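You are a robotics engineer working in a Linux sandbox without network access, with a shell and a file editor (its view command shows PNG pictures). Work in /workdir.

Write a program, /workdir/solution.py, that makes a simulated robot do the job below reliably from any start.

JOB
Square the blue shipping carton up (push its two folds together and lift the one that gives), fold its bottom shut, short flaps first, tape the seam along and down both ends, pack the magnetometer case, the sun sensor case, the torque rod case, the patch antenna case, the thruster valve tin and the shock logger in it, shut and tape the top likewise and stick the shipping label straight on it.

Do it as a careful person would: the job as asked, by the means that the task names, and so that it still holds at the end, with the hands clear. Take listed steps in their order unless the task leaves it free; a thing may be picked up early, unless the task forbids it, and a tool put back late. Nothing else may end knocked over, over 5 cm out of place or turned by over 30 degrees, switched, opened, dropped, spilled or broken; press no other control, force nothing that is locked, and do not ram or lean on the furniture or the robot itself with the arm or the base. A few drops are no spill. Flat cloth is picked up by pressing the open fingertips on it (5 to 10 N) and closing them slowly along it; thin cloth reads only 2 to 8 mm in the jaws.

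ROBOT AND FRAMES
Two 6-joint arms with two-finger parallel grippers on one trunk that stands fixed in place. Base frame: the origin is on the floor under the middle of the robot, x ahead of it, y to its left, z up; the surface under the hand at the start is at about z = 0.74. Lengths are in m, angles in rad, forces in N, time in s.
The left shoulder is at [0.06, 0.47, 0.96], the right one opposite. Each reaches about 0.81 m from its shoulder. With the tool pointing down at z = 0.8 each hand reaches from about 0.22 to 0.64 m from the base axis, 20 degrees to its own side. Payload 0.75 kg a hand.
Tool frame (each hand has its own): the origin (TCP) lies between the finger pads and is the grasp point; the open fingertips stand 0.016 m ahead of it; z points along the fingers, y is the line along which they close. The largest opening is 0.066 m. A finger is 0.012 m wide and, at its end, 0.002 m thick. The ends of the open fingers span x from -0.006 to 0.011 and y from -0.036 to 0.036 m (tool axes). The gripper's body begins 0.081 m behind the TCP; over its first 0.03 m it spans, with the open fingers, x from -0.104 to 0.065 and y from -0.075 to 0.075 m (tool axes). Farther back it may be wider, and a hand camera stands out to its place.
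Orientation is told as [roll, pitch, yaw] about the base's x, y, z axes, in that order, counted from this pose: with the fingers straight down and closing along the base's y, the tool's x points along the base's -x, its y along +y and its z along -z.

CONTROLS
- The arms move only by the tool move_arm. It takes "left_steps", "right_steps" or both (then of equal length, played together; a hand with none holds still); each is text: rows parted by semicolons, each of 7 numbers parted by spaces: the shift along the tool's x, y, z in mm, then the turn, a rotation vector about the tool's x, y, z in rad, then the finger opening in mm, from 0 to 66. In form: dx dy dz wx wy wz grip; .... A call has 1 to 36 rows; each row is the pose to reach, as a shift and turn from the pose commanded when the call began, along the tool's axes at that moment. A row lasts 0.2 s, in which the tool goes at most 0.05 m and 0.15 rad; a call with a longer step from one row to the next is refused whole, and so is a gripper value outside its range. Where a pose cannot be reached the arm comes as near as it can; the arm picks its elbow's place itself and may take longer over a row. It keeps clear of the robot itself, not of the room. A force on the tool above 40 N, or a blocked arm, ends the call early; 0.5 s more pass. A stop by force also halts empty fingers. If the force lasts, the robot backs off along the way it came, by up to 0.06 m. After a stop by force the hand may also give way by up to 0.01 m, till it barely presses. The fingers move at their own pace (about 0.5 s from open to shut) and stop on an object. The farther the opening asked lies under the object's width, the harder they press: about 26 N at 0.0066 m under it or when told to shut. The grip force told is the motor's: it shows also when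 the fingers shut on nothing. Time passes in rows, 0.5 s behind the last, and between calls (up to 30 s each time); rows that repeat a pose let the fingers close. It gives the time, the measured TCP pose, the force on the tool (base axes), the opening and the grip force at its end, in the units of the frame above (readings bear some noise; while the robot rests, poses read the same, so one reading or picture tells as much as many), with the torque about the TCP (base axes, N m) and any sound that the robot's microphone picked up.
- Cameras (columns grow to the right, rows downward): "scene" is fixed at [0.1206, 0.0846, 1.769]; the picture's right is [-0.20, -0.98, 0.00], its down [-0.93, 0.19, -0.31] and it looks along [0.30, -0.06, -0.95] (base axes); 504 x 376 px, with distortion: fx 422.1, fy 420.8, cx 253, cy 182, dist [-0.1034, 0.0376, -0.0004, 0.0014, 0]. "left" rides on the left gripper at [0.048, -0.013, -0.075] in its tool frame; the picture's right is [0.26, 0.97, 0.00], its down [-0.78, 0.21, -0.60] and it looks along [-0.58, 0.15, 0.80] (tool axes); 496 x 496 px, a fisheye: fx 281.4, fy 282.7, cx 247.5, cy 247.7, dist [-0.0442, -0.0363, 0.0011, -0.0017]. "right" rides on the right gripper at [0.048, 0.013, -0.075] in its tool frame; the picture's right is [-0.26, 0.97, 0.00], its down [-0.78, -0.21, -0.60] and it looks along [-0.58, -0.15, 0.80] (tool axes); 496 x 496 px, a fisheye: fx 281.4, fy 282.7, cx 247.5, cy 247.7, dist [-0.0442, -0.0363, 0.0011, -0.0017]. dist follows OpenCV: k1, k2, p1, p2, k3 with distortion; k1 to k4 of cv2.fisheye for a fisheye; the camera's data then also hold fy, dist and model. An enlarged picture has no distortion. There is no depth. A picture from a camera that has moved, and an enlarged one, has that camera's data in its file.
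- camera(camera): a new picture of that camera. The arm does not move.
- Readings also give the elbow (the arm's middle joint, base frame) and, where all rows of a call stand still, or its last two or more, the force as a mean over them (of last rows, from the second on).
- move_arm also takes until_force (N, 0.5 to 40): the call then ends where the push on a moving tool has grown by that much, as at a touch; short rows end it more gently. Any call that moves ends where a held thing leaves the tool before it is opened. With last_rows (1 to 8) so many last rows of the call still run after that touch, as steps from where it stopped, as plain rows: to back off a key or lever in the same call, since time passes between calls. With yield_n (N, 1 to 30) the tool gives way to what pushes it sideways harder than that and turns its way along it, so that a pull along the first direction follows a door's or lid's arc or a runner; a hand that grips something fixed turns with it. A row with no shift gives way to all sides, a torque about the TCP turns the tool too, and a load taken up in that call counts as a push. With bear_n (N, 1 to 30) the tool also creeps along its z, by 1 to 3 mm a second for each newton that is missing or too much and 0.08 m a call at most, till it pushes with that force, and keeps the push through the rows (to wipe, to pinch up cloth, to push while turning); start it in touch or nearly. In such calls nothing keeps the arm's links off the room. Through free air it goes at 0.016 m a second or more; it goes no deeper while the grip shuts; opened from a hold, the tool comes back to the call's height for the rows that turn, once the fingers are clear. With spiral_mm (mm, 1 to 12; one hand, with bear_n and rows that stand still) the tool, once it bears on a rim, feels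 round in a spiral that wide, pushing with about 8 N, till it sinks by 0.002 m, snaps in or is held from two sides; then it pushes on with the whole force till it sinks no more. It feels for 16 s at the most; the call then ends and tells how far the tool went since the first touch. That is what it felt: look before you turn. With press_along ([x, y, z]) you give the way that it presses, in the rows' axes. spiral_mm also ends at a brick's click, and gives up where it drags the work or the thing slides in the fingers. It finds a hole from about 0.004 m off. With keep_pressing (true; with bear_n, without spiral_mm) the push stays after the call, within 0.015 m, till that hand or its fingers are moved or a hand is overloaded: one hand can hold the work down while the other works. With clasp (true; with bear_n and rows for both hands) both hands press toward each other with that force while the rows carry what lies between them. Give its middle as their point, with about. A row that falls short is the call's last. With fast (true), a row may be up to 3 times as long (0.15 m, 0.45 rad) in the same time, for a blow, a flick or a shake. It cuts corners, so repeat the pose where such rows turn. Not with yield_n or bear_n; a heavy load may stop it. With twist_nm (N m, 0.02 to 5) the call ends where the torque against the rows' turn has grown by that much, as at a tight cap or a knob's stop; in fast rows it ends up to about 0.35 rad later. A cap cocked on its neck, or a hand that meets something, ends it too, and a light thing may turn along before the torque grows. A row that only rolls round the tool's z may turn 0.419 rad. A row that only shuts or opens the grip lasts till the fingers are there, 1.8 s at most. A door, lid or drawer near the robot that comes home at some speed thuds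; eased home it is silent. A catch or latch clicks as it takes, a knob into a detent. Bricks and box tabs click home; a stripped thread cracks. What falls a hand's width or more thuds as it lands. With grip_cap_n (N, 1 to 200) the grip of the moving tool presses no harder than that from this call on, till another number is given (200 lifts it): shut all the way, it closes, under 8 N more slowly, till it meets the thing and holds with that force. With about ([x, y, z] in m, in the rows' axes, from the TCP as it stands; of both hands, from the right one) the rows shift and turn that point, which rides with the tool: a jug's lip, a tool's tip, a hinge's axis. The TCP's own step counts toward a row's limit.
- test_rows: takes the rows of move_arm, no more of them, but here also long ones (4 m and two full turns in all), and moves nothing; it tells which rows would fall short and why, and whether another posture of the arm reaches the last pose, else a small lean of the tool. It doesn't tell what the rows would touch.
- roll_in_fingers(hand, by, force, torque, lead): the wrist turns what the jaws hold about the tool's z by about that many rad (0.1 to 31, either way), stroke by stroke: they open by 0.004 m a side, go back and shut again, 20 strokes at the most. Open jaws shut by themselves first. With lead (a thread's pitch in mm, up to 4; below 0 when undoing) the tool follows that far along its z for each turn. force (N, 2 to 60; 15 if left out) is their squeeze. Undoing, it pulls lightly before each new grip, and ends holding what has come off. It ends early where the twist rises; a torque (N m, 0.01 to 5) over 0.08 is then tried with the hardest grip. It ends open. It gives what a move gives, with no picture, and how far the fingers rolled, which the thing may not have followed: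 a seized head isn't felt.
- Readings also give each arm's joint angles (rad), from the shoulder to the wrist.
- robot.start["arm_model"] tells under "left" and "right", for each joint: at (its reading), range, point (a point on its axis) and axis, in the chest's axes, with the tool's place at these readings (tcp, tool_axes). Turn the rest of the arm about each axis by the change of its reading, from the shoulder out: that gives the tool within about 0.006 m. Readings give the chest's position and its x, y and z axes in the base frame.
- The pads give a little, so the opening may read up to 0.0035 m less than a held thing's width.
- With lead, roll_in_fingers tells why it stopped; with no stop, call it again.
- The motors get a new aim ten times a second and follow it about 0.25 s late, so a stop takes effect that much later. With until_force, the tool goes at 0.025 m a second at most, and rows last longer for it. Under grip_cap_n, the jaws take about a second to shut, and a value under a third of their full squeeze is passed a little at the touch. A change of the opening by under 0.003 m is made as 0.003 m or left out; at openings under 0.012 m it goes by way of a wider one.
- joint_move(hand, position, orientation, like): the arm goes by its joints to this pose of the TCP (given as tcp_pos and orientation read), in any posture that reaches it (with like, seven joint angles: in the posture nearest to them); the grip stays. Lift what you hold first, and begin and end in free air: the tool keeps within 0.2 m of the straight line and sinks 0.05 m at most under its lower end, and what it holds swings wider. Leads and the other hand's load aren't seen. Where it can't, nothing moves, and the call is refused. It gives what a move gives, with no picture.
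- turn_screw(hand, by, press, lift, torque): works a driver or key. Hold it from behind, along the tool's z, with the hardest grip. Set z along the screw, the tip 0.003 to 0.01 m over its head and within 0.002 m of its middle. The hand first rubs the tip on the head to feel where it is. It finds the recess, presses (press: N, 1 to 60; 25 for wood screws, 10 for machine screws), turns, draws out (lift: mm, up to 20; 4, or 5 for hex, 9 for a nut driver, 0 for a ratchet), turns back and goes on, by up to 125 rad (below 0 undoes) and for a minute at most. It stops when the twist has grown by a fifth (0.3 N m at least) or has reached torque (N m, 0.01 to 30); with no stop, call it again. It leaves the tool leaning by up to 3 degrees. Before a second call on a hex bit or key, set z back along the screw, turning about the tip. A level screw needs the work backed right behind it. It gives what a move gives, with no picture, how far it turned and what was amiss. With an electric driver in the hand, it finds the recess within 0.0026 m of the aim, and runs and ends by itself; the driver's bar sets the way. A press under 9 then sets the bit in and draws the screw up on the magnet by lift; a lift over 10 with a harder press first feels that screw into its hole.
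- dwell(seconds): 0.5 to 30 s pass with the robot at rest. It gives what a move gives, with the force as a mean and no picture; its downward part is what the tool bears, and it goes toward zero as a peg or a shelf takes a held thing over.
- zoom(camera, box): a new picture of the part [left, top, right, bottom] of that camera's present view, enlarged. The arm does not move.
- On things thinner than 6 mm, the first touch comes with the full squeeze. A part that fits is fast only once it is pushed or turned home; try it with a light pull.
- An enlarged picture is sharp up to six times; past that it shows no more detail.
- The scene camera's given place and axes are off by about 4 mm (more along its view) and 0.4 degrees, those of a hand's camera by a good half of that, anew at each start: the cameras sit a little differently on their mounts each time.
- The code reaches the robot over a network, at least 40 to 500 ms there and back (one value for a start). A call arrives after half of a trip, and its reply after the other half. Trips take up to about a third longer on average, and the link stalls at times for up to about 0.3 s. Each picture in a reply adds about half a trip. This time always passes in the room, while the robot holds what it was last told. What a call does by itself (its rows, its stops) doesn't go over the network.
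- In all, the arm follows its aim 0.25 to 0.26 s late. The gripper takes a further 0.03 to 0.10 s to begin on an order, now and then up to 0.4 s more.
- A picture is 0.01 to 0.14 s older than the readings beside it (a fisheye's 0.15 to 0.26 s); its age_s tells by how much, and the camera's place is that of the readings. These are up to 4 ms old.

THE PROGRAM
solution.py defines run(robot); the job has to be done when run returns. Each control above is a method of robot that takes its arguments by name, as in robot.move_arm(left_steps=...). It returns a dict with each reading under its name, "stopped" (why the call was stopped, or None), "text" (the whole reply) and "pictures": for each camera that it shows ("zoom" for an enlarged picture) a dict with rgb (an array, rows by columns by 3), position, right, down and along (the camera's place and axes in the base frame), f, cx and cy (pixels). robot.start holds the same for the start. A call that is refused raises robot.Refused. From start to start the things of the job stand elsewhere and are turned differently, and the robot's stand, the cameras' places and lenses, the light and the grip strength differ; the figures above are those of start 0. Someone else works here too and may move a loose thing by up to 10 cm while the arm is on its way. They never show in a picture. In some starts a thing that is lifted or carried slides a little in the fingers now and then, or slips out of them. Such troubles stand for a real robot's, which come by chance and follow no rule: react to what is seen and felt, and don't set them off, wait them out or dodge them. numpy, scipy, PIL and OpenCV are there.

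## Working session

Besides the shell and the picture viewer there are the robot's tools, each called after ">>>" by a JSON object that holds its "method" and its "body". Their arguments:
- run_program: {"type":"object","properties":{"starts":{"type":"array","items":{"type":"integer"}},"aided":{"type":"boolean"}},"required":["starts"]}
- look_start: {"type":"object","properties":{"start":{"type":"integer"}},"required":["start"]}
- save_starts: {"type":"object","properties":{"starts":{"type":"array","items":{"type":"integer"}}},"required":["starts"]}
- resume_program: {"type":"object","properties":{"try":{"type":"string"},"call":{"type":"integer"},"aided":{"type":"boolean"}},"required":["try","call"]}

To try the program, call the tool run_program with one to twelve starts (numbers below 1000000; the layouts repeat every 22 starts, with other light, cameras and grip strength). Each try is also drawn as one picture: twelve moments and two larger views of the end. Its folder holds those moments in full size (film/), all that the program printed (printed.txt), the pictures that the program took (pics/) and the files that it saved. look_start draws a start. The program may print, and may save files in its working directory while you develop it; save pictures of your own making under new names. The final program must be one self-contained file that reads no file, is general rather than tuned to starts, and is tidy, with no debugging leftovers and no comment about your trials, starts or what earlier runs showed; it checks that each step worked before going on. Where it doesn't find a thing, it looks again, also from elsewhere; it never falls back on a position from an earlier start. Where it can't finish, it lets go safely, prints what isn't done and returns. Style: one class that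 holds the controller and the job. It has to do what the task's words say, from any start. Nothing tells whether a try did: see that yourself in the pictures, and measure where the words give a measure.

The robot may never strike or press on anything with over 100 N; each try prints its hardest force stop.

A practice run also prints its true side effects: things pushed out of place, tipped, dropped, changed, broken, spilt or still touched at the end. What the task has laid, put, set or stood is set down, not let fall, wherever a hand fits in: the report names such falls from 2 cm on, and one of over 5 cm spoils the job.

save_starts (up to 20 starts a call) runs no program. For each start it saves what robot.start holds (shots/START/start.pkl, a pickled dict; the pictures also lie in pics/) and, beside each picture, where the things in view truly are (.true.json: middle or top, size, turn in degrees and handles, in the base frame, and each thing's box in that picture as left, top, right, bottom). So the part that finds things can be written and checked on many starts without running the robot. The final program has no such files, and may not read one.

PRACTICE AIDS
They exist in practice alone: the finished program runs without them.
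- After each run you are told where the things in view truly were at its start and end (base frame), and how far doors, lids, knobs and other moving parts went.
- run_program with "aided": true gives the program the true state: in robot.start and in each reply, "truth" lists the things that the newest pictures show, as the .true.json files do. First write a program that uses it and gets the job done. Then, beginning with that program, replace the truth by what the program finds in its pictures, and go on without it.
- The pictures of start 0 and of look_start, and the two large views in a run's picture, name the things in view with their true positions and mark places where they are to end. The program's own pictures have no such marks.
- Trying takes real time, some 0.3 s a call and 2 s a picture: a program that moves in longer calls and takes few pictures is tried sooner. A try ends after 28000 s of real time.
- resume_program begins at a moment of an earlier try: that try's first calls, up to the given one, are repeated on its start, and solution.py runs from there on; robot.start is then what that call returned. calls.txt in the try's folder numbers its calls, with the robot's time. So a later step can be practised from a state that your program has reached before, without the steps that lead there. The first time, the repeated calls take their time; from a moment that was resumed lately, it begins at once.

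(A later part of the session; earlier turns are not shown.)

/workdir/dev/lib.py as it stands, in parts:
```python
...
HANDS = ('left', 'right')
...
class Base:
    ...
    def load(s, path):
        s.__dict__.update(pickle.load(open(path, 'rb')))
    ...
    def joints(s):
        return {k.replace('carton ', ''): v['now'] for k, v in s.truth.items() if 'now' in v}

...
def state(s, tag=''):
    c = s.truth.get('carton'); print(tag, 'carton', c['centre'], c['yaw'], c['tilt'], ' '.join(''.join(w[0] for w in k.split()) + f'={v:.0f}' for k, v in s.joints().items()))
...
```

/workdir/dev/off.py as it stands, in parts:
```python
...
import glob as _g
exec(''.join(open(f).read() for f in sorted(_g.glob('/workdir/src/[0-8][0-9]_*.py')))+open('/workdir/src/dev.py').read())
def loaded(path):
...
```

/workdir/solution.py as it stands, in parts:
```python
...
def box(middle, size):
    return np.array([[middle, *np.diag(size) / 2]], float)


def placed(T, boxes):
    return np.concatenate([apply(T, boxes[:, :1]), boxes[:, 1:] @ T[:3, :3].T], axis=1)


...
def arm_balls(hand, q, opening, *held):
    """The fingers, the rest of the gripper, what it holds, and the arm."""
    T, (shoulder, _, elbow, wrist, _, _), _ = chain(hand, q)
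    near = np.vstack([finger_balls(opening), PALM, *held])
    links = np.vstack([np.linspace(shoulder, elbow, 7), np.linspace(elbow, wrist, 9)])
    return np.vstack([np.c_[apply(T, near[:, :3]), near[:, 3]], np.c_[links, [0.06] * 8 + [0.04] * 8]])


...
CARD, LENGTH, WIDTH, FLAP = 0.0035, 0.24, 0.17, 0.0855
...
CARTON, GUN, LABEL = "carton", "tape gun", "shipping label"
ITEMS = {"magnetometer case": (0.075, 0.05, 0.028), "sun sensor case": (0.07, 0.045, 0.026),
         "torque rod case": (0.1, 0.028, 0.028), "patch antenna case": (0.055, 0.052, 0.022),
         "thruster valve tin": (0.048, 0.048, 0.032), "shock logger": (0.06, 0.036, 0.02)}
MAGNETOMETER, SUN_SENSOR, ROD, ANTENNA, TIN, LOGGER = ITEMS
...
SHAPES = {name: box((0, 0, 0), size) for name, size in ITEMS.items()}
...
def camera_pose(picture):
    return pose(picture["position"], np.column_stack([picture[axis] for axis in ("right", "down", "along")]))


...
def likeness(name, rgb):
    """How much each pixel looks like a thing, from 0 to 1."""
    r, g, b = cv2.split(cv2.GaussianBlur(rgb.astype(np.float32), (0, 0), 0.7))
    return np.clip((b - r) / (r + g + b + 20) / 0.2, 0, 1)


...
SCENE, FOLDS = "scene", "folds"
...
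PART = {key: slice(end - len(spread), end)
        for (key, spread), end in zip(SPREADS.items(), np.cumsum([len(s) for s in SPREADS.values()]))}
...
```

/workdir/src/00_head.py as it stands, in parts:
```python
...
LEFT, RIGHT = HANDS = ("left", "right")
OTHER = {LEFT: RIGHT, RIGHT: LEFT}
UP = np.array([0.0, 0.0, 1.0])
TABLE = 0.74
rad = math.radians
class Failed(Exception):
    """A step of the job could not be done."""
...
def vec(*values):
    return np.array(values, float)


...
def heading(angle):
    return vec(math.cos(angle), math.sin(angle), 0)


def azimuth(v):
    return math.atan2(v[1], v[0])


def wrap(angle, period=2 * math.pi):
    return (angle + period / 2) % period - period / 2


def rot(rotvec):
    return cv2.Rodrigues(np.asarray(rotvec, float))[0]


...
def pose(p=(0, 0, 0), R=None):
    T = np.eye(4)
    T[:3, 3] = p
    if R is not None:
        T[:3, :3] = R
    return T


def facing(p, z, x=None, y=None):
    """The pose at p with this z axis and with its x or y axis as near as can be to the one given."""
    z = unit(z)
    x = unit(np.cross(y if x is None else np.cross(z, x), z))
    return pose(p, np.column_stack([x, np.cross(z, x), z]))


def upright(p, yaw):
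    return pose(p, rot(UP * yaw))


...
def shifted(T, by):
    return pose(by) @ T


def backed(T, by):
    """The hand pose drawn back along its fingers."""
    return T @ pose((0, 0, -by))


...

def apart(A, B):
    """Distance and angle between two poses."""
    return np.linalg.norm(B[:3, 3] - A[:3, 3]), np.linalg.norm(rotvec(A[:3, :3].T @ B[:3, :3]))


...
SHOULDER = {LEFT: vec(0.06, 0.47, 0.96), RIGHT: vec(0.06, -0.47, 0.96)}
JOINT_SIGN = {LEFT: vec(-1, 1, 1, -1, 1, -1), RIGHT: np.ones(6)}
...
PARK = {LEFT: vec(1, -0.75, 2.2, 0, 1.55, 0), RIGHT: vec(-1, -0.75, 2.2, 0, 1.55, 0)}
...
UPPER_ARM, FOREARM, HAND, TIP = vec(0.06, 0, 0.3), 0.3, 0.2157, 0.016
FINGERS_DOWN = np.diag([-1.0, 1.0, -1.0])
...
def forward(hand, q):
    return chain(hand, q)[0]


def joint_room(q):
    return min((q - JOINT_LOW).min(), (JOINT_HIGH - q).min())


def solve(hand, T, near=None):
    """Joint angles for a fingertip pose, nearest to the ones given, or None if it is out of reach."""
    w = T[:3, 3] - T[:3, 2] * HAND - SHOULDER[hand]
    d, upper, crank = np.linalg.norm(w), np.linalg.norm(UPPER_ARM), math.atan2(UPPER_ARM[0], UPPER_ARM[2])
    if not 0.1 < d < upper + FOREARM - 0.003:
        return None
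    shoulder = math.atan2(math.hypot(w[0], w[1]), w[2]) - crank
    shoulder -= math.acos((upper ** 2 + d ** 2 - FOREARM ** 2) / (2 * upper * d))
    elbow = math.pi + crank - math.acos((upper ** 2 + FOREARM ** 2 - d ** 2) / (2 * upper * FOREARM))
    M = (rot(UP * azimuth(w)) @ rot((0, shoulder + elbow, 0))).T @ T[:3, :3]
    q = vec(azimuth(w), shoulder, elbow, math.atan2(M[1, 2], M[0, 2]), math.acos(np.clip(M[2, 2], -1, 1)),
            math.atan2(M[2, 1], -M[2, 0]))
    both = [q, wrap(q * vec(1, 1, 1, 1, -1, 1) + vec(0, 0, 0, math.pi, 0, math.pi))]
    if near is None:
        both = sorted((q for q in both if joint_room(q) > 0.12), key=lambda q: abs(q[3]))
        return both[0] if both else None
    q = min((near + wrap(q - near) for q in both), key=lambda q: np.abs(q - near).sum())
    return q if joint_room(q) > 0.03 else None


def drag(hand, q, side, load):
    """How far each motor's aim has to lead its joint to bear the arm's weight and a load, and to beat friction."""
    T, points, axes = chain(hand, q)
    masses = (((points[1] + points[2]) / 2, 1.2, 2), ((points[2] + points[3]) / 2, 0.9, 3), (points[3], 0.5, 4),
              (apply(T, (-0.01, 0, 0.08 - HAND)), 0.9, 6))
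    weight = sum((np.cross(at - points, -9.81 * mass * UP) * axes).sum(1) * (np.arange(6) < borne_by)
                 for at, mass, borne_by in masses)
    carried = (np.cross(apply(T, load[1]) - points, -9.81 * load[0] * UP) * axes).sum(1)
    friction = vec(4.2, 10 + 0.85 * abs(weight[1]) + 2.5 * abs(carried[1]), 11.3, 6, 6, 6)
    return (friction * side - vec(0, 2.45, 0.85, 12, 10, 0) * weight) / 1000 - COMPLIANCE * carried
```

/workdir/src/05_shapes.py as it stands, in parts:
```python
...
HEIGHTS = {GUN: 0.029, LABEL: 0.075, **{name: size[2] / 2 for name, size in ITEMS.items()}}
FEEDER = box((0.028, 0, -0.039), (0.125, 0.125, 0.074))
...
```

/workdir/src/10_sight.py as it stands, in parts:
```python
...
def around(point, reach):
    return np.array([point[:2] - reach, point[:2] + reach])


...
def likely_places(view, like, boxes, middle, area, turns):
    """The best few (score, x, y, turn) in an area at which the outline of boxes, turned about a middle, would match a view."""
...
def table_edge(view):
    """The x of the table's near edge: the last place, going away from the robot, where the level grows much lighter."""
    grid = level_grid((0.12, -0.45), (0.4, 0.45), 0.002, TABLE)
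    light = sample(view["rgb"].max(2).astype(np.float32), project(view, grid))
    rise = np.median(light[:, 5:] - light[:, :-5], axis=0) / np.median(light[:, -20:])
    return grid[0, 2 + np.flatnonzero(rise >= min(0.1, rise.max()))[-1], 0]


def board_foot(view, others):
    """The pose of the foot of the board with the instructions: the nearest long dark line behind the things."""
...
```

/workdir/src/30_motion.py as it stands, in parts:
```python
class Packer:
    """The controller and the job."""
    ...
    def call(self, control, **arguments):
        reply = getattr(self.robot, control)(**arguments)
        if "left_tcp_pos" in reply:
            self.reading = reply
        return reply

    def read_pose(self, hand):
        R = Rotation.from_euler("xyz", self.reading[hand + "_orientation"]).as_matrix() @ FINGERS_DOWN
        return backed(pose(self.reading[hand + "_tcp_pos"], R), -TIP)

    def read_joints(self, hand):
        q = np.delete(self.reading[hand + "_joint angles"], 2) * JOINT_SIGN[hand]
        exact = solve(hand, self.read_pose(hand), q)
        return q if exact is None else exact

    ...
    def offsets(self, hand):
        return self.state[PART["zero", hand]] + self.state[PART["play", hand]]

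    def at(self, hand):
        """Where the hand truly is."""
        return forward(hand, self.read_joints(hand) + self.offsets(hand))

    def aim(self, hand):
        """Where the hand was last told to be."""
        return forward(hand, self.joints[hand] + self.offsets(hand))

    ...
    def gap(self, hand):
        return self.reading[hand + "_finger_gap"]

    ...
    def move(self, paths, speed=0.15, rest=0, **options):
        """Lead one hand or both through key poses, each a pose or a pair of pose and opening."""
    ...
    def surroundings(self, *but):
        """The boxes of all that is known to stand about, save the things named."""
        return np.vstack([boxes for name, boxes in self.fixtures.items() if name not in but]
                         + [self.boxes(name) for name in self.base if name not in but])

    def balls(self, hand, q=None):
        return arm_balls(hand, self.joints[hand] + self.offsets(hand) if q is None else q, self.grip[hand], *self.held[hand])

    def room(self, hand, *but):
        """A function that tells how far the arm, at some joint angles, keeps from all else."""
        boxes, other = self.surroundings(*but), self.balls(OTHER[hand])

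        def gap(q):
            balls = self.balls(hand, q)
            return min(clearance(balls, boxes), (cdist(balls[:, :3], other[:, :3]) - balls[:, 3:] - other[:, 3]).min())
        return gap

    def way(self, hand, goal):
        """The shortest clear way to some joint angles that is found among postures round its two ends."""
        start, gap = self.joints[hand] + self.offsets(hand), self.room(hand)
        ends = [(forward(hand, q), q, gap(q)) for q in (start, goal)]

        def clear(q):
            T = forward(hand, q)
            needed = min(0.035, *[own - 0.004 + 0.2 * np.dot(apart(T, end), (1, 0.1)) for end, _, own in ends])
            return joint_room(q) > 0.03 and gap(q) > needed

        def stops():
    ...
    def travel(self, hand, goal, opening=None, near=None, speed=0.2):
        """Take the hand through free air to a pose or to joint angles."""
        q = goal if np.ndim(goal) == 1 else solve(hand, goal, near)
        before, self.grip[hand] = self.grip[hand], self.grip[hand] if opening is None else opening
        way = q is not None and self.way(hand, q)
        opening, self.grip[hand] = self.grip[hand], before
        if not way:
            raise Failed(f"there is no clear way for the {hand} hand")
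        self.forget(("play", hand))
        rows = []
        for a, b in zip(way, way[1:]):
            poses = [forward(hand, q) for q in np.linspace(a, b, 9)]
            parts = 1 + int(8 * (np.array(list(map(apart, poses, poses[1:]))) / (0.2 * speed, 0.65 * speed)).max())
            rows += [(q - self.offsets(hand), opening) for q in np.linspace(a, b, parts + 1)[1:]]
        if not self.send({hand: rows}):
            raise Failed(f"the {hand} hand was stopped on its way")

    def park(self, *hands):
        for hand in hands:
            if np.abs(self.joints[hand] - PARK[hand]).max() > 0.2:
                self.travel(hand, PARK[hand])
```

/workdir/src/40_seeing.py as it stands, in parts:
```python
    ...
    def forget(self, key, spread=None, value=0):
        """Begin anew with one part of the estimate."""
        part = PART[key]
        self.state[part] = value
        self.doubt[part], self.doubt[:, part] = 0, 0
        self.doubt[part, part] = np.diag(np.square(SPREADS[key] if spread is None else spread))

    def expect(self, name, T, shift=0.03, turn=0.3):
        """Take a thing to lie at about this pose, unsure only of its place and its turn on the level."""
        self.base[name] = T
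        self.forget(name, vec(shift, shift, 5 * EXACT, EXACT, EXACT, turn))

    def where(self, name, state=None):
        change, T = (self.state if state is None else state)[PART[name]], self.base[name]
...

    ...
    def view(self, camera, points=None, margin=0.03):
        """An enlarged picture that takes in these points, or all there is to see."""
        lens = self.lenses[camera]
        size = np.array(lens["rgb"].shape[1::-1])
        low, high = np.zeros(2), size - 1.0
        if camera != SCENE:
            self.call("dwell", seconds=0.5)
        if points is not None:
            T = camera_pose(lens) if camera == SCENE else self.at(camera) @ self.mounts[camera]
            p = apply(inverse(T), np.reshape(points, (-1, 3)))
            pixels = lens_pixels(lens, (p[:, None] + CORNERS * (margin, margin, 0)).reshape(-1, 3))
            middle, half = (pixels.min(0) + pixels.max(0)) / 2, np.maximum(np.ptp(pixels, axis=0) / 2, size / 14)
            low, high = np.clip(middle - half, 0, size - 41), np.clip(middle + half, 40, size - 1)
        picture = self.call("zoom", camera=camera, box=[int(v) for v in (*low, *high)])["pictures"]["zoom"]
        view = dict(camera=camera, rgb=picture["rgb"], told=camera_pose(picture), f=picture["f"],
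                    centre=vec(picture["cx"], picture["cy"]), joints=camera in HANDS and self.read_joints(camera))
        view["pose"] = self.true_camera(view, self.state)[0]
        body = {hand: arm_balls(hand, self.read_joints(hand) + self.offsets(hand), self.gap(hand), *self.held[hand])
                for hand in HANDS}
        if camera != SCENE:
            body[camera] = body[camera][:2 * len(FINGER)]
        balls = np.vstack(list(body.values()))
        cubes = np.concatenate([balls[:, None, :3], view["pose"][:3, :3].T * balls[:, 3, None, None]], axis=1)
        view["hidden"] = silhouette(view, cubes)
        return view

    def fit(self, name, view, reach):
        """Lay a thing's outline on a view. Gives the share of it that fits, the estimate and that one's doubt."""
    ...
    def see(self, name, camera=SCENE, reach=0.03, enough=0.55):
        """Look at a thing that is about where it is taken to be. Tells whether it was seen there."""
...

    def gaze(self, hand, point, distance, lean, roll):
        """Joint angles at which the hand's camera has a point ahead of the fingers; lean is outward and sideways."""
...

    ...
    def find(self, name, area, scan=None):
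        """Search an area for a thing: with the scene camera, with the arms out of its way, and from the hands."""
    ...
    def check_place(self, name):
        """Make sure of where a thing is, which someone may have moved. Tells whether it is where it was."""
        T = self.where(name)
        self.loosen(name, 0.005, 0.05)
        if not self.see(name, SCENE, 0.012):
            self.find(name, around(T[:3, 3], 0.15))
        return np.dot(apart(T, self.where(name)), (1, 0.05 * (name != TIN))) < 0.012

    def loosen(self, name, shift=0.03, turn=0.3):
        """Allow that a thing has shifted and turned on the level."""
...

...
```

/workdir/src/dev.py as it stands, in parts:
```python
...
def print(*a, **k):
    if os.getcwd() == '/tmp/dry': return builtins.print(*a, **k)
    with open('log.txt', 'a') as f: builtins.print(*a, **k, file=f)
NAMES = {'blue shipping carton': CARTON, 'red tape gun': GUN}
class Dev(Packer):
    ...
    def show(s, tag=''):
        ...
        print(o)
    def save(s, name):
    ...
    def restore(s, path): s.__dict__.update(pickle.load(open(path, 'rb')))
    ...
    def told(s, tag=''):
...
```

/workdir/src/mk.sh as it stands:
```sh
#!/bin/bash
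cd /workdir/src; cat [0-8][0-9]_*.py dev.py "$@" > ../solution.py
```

```bash
cd /workdir/src; python3 - <<'E'
s=open('00_head.py').read()
a=s.index('def solve('); b=s.index('def drag(')
s=s[:a]+'''def spare_reach(hand, T):
    return np.linalg.norm(UPPER_ARM) + FOREARM - math.dist(backed(T, HAND)[:3, 3], SHOULDER[hand])


def postures(hand, T):
    """The two sets of joint angles that give a fingertip pose, or none if it is too far or too near."""
    w = backed(T, HAND)[:3, 3] - SHOULDER[hand]
    d, upper, crank = np.linalg.norm(w), np.linalg.norm(UPPER_ARM), math.atan2(UPPER_ARM[0], UPPER_ARM[2])
    if not 0.1 < d < upper + FOREARM - 0.003:
        return []
    shoulder = math.atan2(math.hypot(w[0], w[1]), w[2]) - crank
    shoulder -= math.acos((upper ** 2 + d ** 2 - FOREARM ** 2) / (2 * upper * d))
    elbow = math.pi + crank - math.acos((upper ** 2 + FOREARM ** 2 - d ** 2) / (2 * upper * FOREARM))
    M = (rot(UP * azimuth(w)) @ rot((0, shoulder + elbow, 0))).T @ T[:3, :3]
    q = vec(azimuth(w), shoulder, elbow, math.atan2(M[1, 2], M[0, 2]), math.acos(np.clip(M[2, 2], -1, 1)),
            math.atan2(M[2, 1], -M[2, 0]))
    return sorted([q, wrap(q * vec(1, 1, 1, 1, -1, 1) + vec(0, 0, 0, math.pi, 0, math.pi))], key=lambda q: abs(q[3]))


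def solve(hand, T, near=None):
    """Joint angles within their limits for a fingertip pose, nearest to the ones given, or None."""
    if near is None:
        return next((q for q in postures(hand, T) if joint_room(q) > 0.12), None)
    q = min((near + wrap(q - near) for q in postures(hand, T)), key=lambda q: np.abs(q - near).sum(), default=None)
    return q if q is not None and joint_room(q) > 0.03 else None


def rehearse(hand, poses, gap=None, start=None):
    """How easily an arm follows poses, from 0 (not at all) to 1, and the joint angles to begin with.

    What counts is the least of its room in the joints, its spare reach, the bend of its wrist and its gap to things.
    """
    best = 0, None
    for q in postures(hand, poses[0]) if start is None else [start]:
        first, ease = q, 1 - 0.01 * np.abs(q[3::2]).sum()
        for T in poses:
            q = solve(hand, T, q)
            if q is None:
                break
            ease = min(ease, joint_room(q) / 0.3, spare_reach(hand, T) / 0.04, abs(q[4]) / 0.3, gap(q) / 0.02 if gap else 1)
            if ease <= best[0]:
                break
        else:
            best = ease, first
    return best


'''+s[b:]
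s=s.replace('''def apart(A, B):''','''def pointing(p, toward, tilt, **axis):
    """A hand at p whose fingers point down, but tilted by so many degrees toward a level direction."""
    return facing(p, toward * math.sin(rad(tilt)) - UP * math.cos(rad(tilt)), **axis)


def apart(A, B):''')
open('00_head.py','w').write(s)
s=open('30_motion.py').read()
s=s.replace('''    def balls(self, hand, q=None):
        return arm_balls(hand, self.joints[hand] + self.offsets(hand) if q is None else q, self.grip[hand], *self.held[hand])

    def room(self, hand, *but):
        """A function that tells how far the arm, at some joint angles, keeps from all else."""
        boxes, other = self.surroundings(*but), self.balls(OTHER[hand])

        def gap(q):
            balls = self.balls(hand, q)
''','''    def posture(self, hand):
        return self.joints[hand] + self.offsets(hand)

    def room(self, hand, *but, opening=None):
        """A function that tells how far the arm, at some joint angles, keeps from all but the things or the arm named."""
        boxes, other = self.surroundings(*but), OTHER[hand]
        other = arm_balls(other, PARK[other] if other in but else self.posture(other), self.grip[other], *self.held[other])

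        def gap(q):
            balls = arm_balls(hand, q, self.grip[hand] if opening is None else opening, *self.held[hand])
''')
s=s.replace("def way(self, hand, goal):","def way(self, hand, goal, opening):").replace("start, gap = self.joints[hand] + self.offsets(hand), self.room(hand)","start, gap = self.posture(hand), self.room(hand, opening=opening)")
s=s.replace('''        before, self.grip[hand] = self.grip[hand], self.grip[hand] if opening is None else opening
        way = q is not None and self.way(hand, q)
        opening, self.grip[hand] = self.grip[hand], before
''','''        opening = self.grip[hand] if opening is None else opening
        way = q is not None and self.way(hand, q, opening)
''')
s+='''
    def easiest(self, what, choices, paths, *but, opening=None):
        """Of several choices the one whose paths, given for each hand, are easiest; the earlier of equal ones.

        Gives that choice and, for each hand, the joint angles to begin with.
        """
        gaps = {hand: self.room(hand, *HANDS, *but, opening=opening) for hand in HANDS}
        best = 0, None, None
        for choice in choices:
            tried = {hand: rehearse(hand, poses, gaps[hand]) for hand, poses in paths(choice).items()}
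            ease = min(ease for ease, _ in tried.values())
            if ease > best[0] * 1.05:
                best = ease, choice, {hand: q for hand, (_, q) in tried.items()}
            if ease > 0.9:
                break
        if not best[0]:
            raise Failed(f"there is no room to {what}")
        return best[1:]
'''
open('30_motion.py','w').write(s)
s=open('40_seeing.py').read()
s+='''
    def approach(self, name, plan):
        """Bring hands near a thing, as plan() gives their joint angles and openings, and look whether it is still there."""
        for _ in range(4):
            goals = plan()
            self.park(*[hand for hand in goals if self.room(OTHER[hand])(goals.get(OTHER[hand], (PARK[OTHER[hand]],))[0]) < 0.01])
            for hand, (q, opening) in goals.items():
                self.travel(hand, q, opening)
            before = self.where(name)
            self.loosen(name, 0.004, 0.03)
            seen = [self.see(name, hand, 0.01) for hand in goals]
            if (any(seen) or self.see(name, SCENE, 0.01)) and not self.has_moved(name, before):
                return
            self.park(*goals)
            self.check_place(name)
        raise Failed(f"the {name} isn't where it was seen")

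    def has_moved(self, name, before):
        return np.dot(apart(before, self.where(name)), (1, 0.05 * (name != TIN))) > 0.014
'''
s=s.replace("        return np.dot(apart(T, self.where(name)), (1, 0.05 * (name != TIN))) < 0.012\n","        return not self.has_moved(name, T)\n")
open('40_seeing.py','w').write(s)
E
cat > 50_square.py <<'E'

    # ------------------------------------------------------------ squaring up

    def shear(self):
        return self.state[PART[FOLDS]][0]

    def lying(self):
        """Of the carton on its side: the middle of the wall on the table, and the way along it to the left."""
        T = self.where(CARTON)
        return vec(*(T[:2, 3] + T[:2, 0] * WIDTH / 2 * math.cos(self.shear())), TABLE), T[:3, 0]

    def see_lying(self, foot, u, shears, cameras):
        """Measure how far the carton, on its side with its lower wall about at foot, has opened."""
        for camera in cameras:
            view, fits = self.view(camera, foot + UP * 0.08 - u * 0.04, 0.26), []
            for shear in np.radians(shears):
                self.expect(CARTON, facing(foot - u * WIDTH / 2 * math.cos(shear), np.cross(UP, u), x=u), 0.02, 0.1)
                self.forget(FOLDS, [0.15] + [0.02] * 4, (shear, 0, 0, 0, 0))
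                fits.append((*self.fit(CARTON, view, 0.03), self.base[CARTON]))
                if fits[-1][0] > 0.85:
                    break
            share, *estimate = max(fits, key=lambda fit: fit[0])
            if share > 0.55:
                self.state, self.doubt, self.base[CARTON] = estimate
                return
        self.park(*HANDS)
        self.forget(FOLDS, [0.15] + [0.02] * 4, (rad(shears[0]), 0, 0, 0, 0))
        self.find(CARTON, around(foot, 0.2))

    def square_up(self):
        """Push the two folds together and lift the right one; then bend the carton past square, so that it stays."""
        for squeeze in (0.014, 0.018, 0.022, 0.024):
            if self.shear() < rad(35):
                self.lift_fold(squeeze)
            if self.shear() > rad(35):
                self.overbend()
            if self.shear() > rad(83):
                return
        raise Failed("the carton doesn't stay square")

    def prop(self, along, tilt, shift=0.0, height=-0.005):
        """The left fingers against the left fold, a point along it, pushed to the right by shift."""
        foot, u = self.lying()
        return pointing(foot + u * (LENGTH / 2 + CARD - shift) + np.cross(UP, u) * along + UP * height, -u, tilt, y=u)

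    def corner(self, angle, radius, along=0.0, shift=0.0):
        """A point on the arc that the right fold describes as it rises."""
        foot, u = self.lying()
        return (foot - u * (LENGTH / 2 + shift) + UP * CARD + np.cross(UP, u) * along
                + radius * (UP * math.sin(rad(angle)) - u * math.cos(rad(angle))))

    def lift_fold(self, squeeze):
        start, way = math.degrees(self.shear()), {}

        def left(choice):
            along, tilt = choice
            return [self.prop(along, tilt, -0.01, 0.05), self.prop(along, tilt, -0.01), self.prop(along, tilt, squeeze)]

        def right(choice):
            (along, tilt), u = choice, self.lying()[1]
            outside, inside = [pointing(self.corner(start, WIDTH + CARD + by, along) - UP * 0.011, u, tilt, y=u)
                               for by in (0.01, -squeeze)]
            return [shifted(outside, UP * 0.05), outside, inside]

        def plan():
            choices = list(itertools.product((0, 0.02, -0.02, 0.035, -0.035), (25, 18, 32, 10)))
            goals = {}
            for hand, path in ((LEFT, left), (RIGHT, right)):
                way[hand], q = self.easiest("reach the folds", choices, lambda c: {hand: path(c)}, CARTON, "table", opening=0)
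                goals[hand] = q[hand], 0
            return goals

        self.approach(CARTON, plan)
        (foot, u), (along, tilt), (beside, lean) = self.lying(), way[RIGHT], way[LEFT]
        drift = np.clip(foot[1], 0, 0.09)
        self.move({LEFT: left(way[LEFT])[:2], RIGHT: right(way[RIGHT])[:2]}, 0.06)
        self.move({LEFT: left(way[LEFT])[2], RIGHT: right(way[RIGHT])[2]}, 0.03)
        paths = {LEFT: [], RIGHT: []}
        for angle in np.arange(start + 8, 104, 5):
            shift, press = np.interp(angle, (45, 92), (0, drift)), np.interp(angle, (25, 90), (squeeze, 0.006))
            paths[LEFT].append(self.prop(beside, np.interp(angle, (45, 95), (lean, 52)), shift + press))
            paths[RIGHT].append(backed(pointing(self.corner(angle, WIDTH + CARD - press, along, shift), u,
                                                np.interp(angle, (20, 45, 104), (tilt, 10, -8)), y=u), -0.008))
        self.move(paths, 0.06)
        self.move({RIGHT: [pointing(self.corner(angle, 0.18, along, drift), u, 0, y=u) for angle in range(92, 35, -8)]
                   + [pointing(self.corner(45, 0.24, along, drift), u, 15, y=u)]}, 0.08)
        self.travel(RIGHT, self.gaze(RIGHT, foot - u * (0.1 + drift) + UP * 0.12, 0.16, (0.6, 0), 0.6))
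        self.see_lying(foot - u * drift, u, (55, 40, 20, 2), (RIGHT, SCENE))

    def overbend(self):
        foot, u = self.lying()
        start = math.degrees(self.shear())

        def astride(angle, radius, back=0.0):
            T = pointing(self.corner(angle, radius), u, np.clip(90 - angle / 2, 22, 55), y=u)
            return backed(T, back - 0.025 * math.cos(rad(angle / 2))), 0.05 * math.sin(rad(angle / 2))

        if math.dist(self.at(LEFT)[:3, 3], foot + u * LENGTH / 2) > 0.06:
            self.travel(LEFT, self.prop(0, 52, -0.02, 0.03), 0)
            self.move({LEFT: [self.prop(0, 52, -0.01), self.prop(0, 52, 0.004)]}, 0.04)
        self.travel(RIGHT, astride(start, 0.172, 0.05)[0], 0.05)
        self.move({RIGHT: [(astride(start, 0.172)[0], 0.045)] + [astride(a, 0.165) for a in np.arange(start + 4, 98, 4)]
                   + [astride(100, 0.156)]}, 0.06)
        away = self.aim(LEFT)
        self.move({LEFT: [shifted(away, u * 0.02 + UP * 0.03), shifted(away, u * 0.12 + UP * 0.1)]})
        self.park(LEFT)
        self.move({RIGHT: [astride(angle, 0.158) for angle in range(103, 136, 4)]}, 0.06, rest=3)
        self.move({RIGHT: [astride(angle, 0.17) for angle in range(135, 90, -4)] + [astride(angle, 0.18) for angle in (88, 84, 80)]
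                   + [astride(80, 0.18, 0.05)]}, 0.06)
        self.park(RIGHT)
        self.see_lying(foot, u, (86, 70, 50), (SCENE,))
E
python3 - <<'E'
s=open('/workdir/src/40_seeing.py').read()
s=s.replace('''            self.park(*[hand for hand in goals if self.room(OTHER[hand])(goals.get(OTHER[hand], (PARK[OTHER[hand]],))[0]) < 0.01])
''','')
open('/workdir/src/40_seeing.py','w').write(s)
s=open('/workdir/src/dev.py').read()
s+='''    def move(s, paths, speed=0.15, rest=0, **o):
        r = super().move(paths, speed, rest, **o); s.show('mv'); return r
    def easiest(s, what, *a, **k):
        r = super().easiest(what, *a, **k); print('  easiest', what, r[0], {h: np.round(q, 1) for h, q in r[1].items()}); return r
import traceback, re, glob, json
def stages(robot, *steps, load=None):
    s = Dev(robot)
    if load:
        st = re.search(r'start(\\d+)', os.environ.get('DRY', '') or os.getcwd()); st = st and st.group(1)
        for f in sorted(glob.glob(f'/workdir/runs/*/{load}.pkl'))[::-1]:
            d = pickle.load(open(f, 'rb'))
            if os.environ.get('DRY') and f'start{st}/' in f or not os.environ.get('DRY') and np.allclose(d['last'][1:], np.r_[robot.start['left_tcp_pos'], robot.start['right_tcp_pos']], atol=0.002) and abs(d['last'][0] - robot.start['time']) < 31: s.restore(f); print('from', f); break
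        else: raise SystemExit('no checkpoint')
    try:
        for step in steps:
            print('==', getattr(step, '__name__', step))
            if isinstance(step, str) and step[0] == '>': s.last = np.r_[s.reading['time'], s.reading['left_tcp_pos'], s.reading['right_tcp_pos']]; s.save(step[1:])
            elif isinstance(step, str): getattr(s, step)(); s.told()
            else: step(s); s.told()
    except Exception: print(traceback.format_exc()[-900:])
    s.show('end'); return s
'''
open('/workdir/src/dev.py','w').write(s)
E
cat > y.py <<'E'
def errs(s):
    for n in (*ITEMS, GUN, LABEL):
        if n in s.truth: print('   err', n[:8], np.round((s.where(n)[:2, 3] - s.truth[n]['centre'][:2]) * 1000), end='')
    print(' edge', s.edge)
def run(robot): stages(robot, 'survey', 'calibrate', errs, '>cal', 'square_up', '>sq')
E
cat > dry.py <<'E'
#!/usr/bin/env python3
# dry run of solution.py on an ideal robot that always sees what it expects: checks reach, clearance and row sizes
import sys, pickle, json, os, numpy as np
st=int(sys.argv[1]); os.environ['DRY']=f'start{st}'; exec(open('/workdir/solution.py').read())
S0=pickle.load(open(f'/workdir/shots/{st}/start.pkl','rb')); TR={t['name']:t for t in json.load(open(f'/workdir/shots/{st}/pics/000_scene.true.json'))['things']}
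class R:
    class Refused(Exception): pass
    def __init__(s): s.start=dict(S0); s.t=0
    def rep(s):
        r={k:v for k,v in s.start.items() if k!='pictures'}; r.update(stopped=None,time=s.t,text=''); p=s.p
        for h in HANDS:
            T=backed(forward(h,p.joints[h]),TIP); r[h+'_tcp_pos']=list(T[:3,3]); r[h+'_orientation']=list(Rotation.from_matrix(T[:3,:3]@FINGERS_DOWN).as_euler('xyz')); r[h+'_joint angles']=list(np.insert(p.joints[h]*JOINT_SIGN[h],2,0)); r[h+'_finger_gap']=p.grip[h]
        return r
    def move_arm(s,**k): s.t+=0.2*max(len(v.split(';')) for n,v in k.items() if 'steps' in n)+0.7; return s.rep()
    def dwell(s,seconds): s.t+=seconds; return s.rep()
    def zoom(s,camera,box):
        p=dict(s.start['pictures'][camera])
        if camera in HANDS: T=forward(camera,s.p.joints[camera])@s.p.mounts[camera]; p.update(position=T[:3,3],right=T[:3,0],down=T[:3,1],along=T[:3,2])
        return dict(s.rep(),pictures={'zoom':p})
_init=Dev.__init__
def init(s,robot): _init(s,robot); robot.p=s
Dev.__init__=init; Dev.fit=lambda s,n,v,r:(1,s.state.copy(),s.doubt.copy()); Dev.told=lambda s,t='':None
_send=Packer.send
def send(s,rows,**o):
    for h in rows:
        d=np.abs(np.diff([s.joints[h]]+[q for q,_ in rows[h]],axis=0)).max()
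        if d>0.45: print('JUMP',h,d)
    return _send(s,rows,**o)
Packer.send=send
def survey(s):
    L=pickle.load(open('/workdir/dev/layouts.pkl','rb'))[st]; s.park(RIGHT,LEFT); x,y,a=L[CARTON]; u=-heading(rad(a)); s.forget(FOLDS,[.003]*5,(rad(2),0,0,0,0)); s.expect(CARTON,facing(vec(x,y,TABLE)-u*0.085,np.cross(UP,u),x=u))
    for n in (*ITEMS,GUN,LABEL): x,y,a=L[n]; s.expect(n,upright((x,y,TABLE+HEIGHTS[n]),rad(a+90*(n==LABEL))))
    s.fixtures['feeder']=placed(s.where(LABEL),FEEDER); s.edge=L['edge']; s.fixtures['board']=placed(upright((*L['foot'][:2],TABLE),L['foot'][2])@pose(R=rot((0,rad(20),0))),box((0.05,0,0.2),(0.1,0.52,0.4)))
Dev.survey=survey; Dev.calibrate=lambda s:None
if len(sys.argv)<3: Dev.show=lambda s,t='':None
if os.path.exists('/workdir/src/dry_more.py'): exec(open('/workdir/src/dry_more.py').read())
os.makedirs('/tmp/dry',exist_ok=True); os.chdir('/tmp/dry'); r=R(); run(r); print('dry end',st,r.t)
E
cat > /tmp/lay.py <<'E'
# layouts for dry runs, from the start pictures
exec(open('/workdir/dev/off.py').read())
import json,glob
src=open('/workdir/dev/lib.py').read(); ns={}; exec(src,ns); out={}; ims=[]
for st in range(20):
    c=pickle.load(open(f'/workdir/shots/{st}/start.pkl','rb'))['pictures']['scene']; T={}
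    for f in glob.glob(f'/workdir/shots/{st}/pics/*.true.json'):
        for t in json.load(open(f))['things']: T[NAMES.get(t['name'],t['name'])]=t
    K=np.array([[c['f'],0,c['cx']],[0,c['fy'],c['cy']],[0,0,1]]); K2=K.copy(); K2[1,1]=c['f']; rgb=cv2.undistort(c['rgb'],K,np.array(c['dist']),None,K2)
    v=dict(rgb=rgb,pose=camera_pose(c),f=c['f'],centre=vec(c['cx'],c['cy']),hidden=np.zeros(rgb.shape[:2],np.uint8)); L={n:(*T[n]['centre'][:2],T[n]['yaw']) for n in T if n in (CARTON,LABEL,*ITEMS)}
    if st==3: L[CARTON]=(0.41,-0.06,-90)
    m=vec(0,0,0.769); like=likeness(GUN,rgb)*(np.ptp(rgb,axis=2)>25); P=likely_places(v,like,placed(pose(m),SHAPES[GUN]),m,np.array(((0.36,-0.6),(0.58,-0.28))),np.radians(np.arange(-20,50,2))); L[GUN]=(*P[0][1:3],math.degrees(P[0][3]))
    if st==17: L[GUN]=(0.452,-0.488,33)
    if st==2: L[GUN]=(0.442,-0.338,5)
    L['edge']=table_edge(v); B=np.vstack([placed(upright((x,y,0.76),rad(a)),SHAPES[n]) for n,(x,y,a) in ((n,L[n]) for n in (*ITEMS,GUN))]); F=board_foot(v,B); L['foot']=(*F[:2,3],azimuth(F[:3,0])); out[st]=L
    print(st,np.array(L[GUN]),round(L['edge'],3),np.array(L['foot']))
pickle.dump(out,open('/workdir/dev/layouts.pkl','wb'))
E
python3 /tmp/lay.py; ./mk.sh y.py; for i in 0 2 5 7 9 13 17; do ./dry.py $i | grep -v '^==\|check\|err'; done
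```

```text
0 [ 0.42  -0.412 26.   ] 0.202 [0.658 0.032 0.087]
1 [ 0.436 -0.491 20.   ] 0.192 [ 0.652 -0.078 -0.035]
2 [ 0.442 -0.338  5.   ] 0.244 [ 0.654 -0.02   0.   ]
3 [ 0.497 -0.414  4.   ] 0.304 [ 0.86  -0.004 -0.017]
4 [ 0.48  -0.357 -8.   ] 0.252 [ 0.948 -0.27   0.   ]
5 [  0.467  -0.431 -14.   ] 0.254 [0.502 0.02  0.017]
6 [ 0.461 -0.392 20.   ] 0.248 [0.69  0.068 0.   ]
7 [ 0.445 -0.349 26.   ] 0.244 [0.796 0.042 0.035]
8 [ 0.396 -0.458 22.   ] 0.196 [0.71  0.016 0.   ]
9 [ 0.439 -0.474 12.   ] 0.246 [0.944 0.342 0.   ]
10 [ 0.453 -0.491 12.   ] 0.25 [0.948 0.33  0.   ]
11 [ 0.488 -0.341  0.   ] 0.182 [0.946 0.358 0.   ]
12 [ 0.445 -0.368  2.   ] 0.25 [0.718 0.01  0.   ]
13 [ 0.453 -0.581  4.   ] 0.258 [ 0.816 -0.186  0.   ]
14 [ 0.434 -0.305 -4.   ] 0.248 [ 0.944 -0.36   0.   ]
15 [ 0.431 -0.392 -2.   ] 0.246 [ 0.716  0.024 -0.052]
16 [ 0.442 -0.595  6.   ] 0.26 [ 0.716 -0.116  0.105]
Traceback (most recent call last):
  File "<string>", line 1108, in stages
  File "/workdir/src/./dry.py", line 31, in survey
    L=pickle.load(open('/workdir/dev/layouts.pkl','rb'))[st]; s.park(RIGHT,LEFT); x,y,a=L[CARTON]; u=-heading(rad(a)); s.forget(FOLDS,[.003]*5,(rad(2),0,0,0,0)); s.expect(CARTON,facing(vec(x,y,TABLE)-u*0.085,np.cross(UP,u),x=u))
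                  ~~~~^^^^^^^^^^^^^^^^^^^^^^^^^^^^^^^^^
FileNotFoundError: [Errno 2] No such file or directory: '/workdir/dev/layouts.pkl'

dry end 0 0
Traceback (most recent call last):
  File "<string>", line 1108, in stages
  File "/workdir/src/./dry.py", line 31, in survey
    L=pickle.load(open('/workdir/dev/layouts.pkl','rb'))[st]; s.park(RIGHT,LEFT); x,y,a=L[CARTON]; u=-heading(rad(a)); s.forget(FOLDS,[.003]*5,(rad(2),0,0,0,0)); s.expect(CARTON,facing(vec(x,y,TABLE)-u*0.085,np.cross(UP,u),x=u))
                  ~~~~^^^^^^^^^^^^^^^^^^^^^^^^^^^^^^^^^
FileNotFoundError: [Errno 2] No such file or directory: '/workdir/dev/layouts.pkl'

dry end 2 0
Traceback (most recent call last):
  File "<string>", line 1108, in stages
  File "/workdir/src/./dry.py", line 31, in survey
    L=pickle.load(open('/workdir/dev/layouts.pkl','rb'))[st]; s.park(RIGHT,LEFT); x,y,a=L[CARTON]; u=-heading(rad(a)); s.forget(FOLDS,[.003]*5,(rad(2),0,0,0,0)); s.expect(CARTON,facing(vec(x,y,TABLE)-u*0.085,np.cross(UP,u),x=u))
                  ~~~~^^^^^^^^^^^^^^^^^^^^^^^^^^^^^^^^^
FileNotFoundError: [Errno 2] No such file or directory: '/workdir/dev/layouts.pkl'

dry end 5 0
Traceback (most recent call last):
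  File "<string>", line 1108, in stages
  File "/workdir/src/./dry.py", line 31, in survey
    L=pickle.load(open('/workdir/dev/layouts.pkl','rb'))[st]; s.park(RIGHT,LEFT); x,y,a=L[CARTON]; u=-heading(rad(a)); s.forget(FOLDS,[.003]*5,(rad(2),0,0,0,0)); s.expect(CARTON,facing(vec(x,y,TABLE)-u*0.085,np.cross(UP,u),x=u))
                  ~~~~^^^^^^^^^^^^^^^^^^^^^^^^^^^^^^^^^
FileNotFoundError: [Errno 2] No such file or directory: '/workdir/dev/layouts.pkl'

dry end 7 0
Traceback (most recent call last):
  File "<string>", line 1108, in stages
  File "/workdir/src/./dry.py", line 31, in survey
    L=pickle.load(open('/workdir/dev/layouts.pkl','rb'))[st]; s.park(RIGHT,LEFT); x,y,a=L[CARTON]; u=-heading(rad(a)); s.forget(FOLDS,[.003]*5,(rad(2),0,0,0,0)); s.expect(CARTON,facing(vec(x,y,TABLE)-u*0.085,np.cross(UP,u),x=u))
                  ~~~~^^^^^^^^^^^^^^^^^^^^^^^^^^^^^^^^^
FileNotFoundError: [Errno 2] No such file or directory: '/workdir/dev/layouts.pkl'

dry end 9 0
Traceback (most recent call last):
  File "<string>", line 1108, in stages
  File "/workdir/src/./dry.py", line 31, in survey
    L=pickle.load(open('/workdir/dev/layouts.pkl','rb'))[st]; s.park(RIGHT,LEFT); x,y,a=L[CARTON]; u=-heading(rad(a)); s.forget(FOLDS,[.003]*5,(rad(2),0,0,0,0)); s.expect(CARTON,facing(vec(x,y,TABLE)-u*0.085,np.cross(UP,u),x=u))
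                  ~~~~^^^^^^^^^^^^^^^^^^^^^^^^^^^^^^^^^
FileNotFoundError: [Errno 2] No such file or directory: '/workdir/dev/layouts.pkl'

dry end 13 0
Traceback (most recent call last):
  File "<string>", line 1108, in stages
  File "/workdir/src/./dry.py", line 31, in survey
    L=pickle.load(open('/workdir/dev/layouts.pkl','rb'))[st]; s.park(RIGHT,LEFT); x,y,a=L[CARTON]; u=-heading(rad(a)); s.forget(FOLDS,[.003]*5,(rad(2),0,0,0,0)); s.expect(CARTON,facing(vec(x,y,TABLE)-u*0.085,np.cross(UP,u),x=u))
                  ~~~~^^^^^^^^^^^^^^^^^^^^^^^^^^^^^^^^^
FileNotFoundError: [Errno 2] No such file or directory: '/workdir/dev/layouts.pkl'

dry end 17 0Traceback (most recent call last):
  File "/tmp/lay.py", line 12, in <module>
    m=vec(0,0,0.769); like=likeness(GUN,rgb)*(np.ptp(rgb,axis=2)>25); P=likely_places(v,like,placed(pose(m),SHAPES[GUN]),m,np.array(((0.36,-0.6),(0.58,-0.28))),np.radians(np.arange(-20,50,2))); L[GUN]=(*P[0][1:3],math.degrees(P[0][3]))
                                                                                                                                                                                                           ~^^^
IndexError: list index out of range
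```

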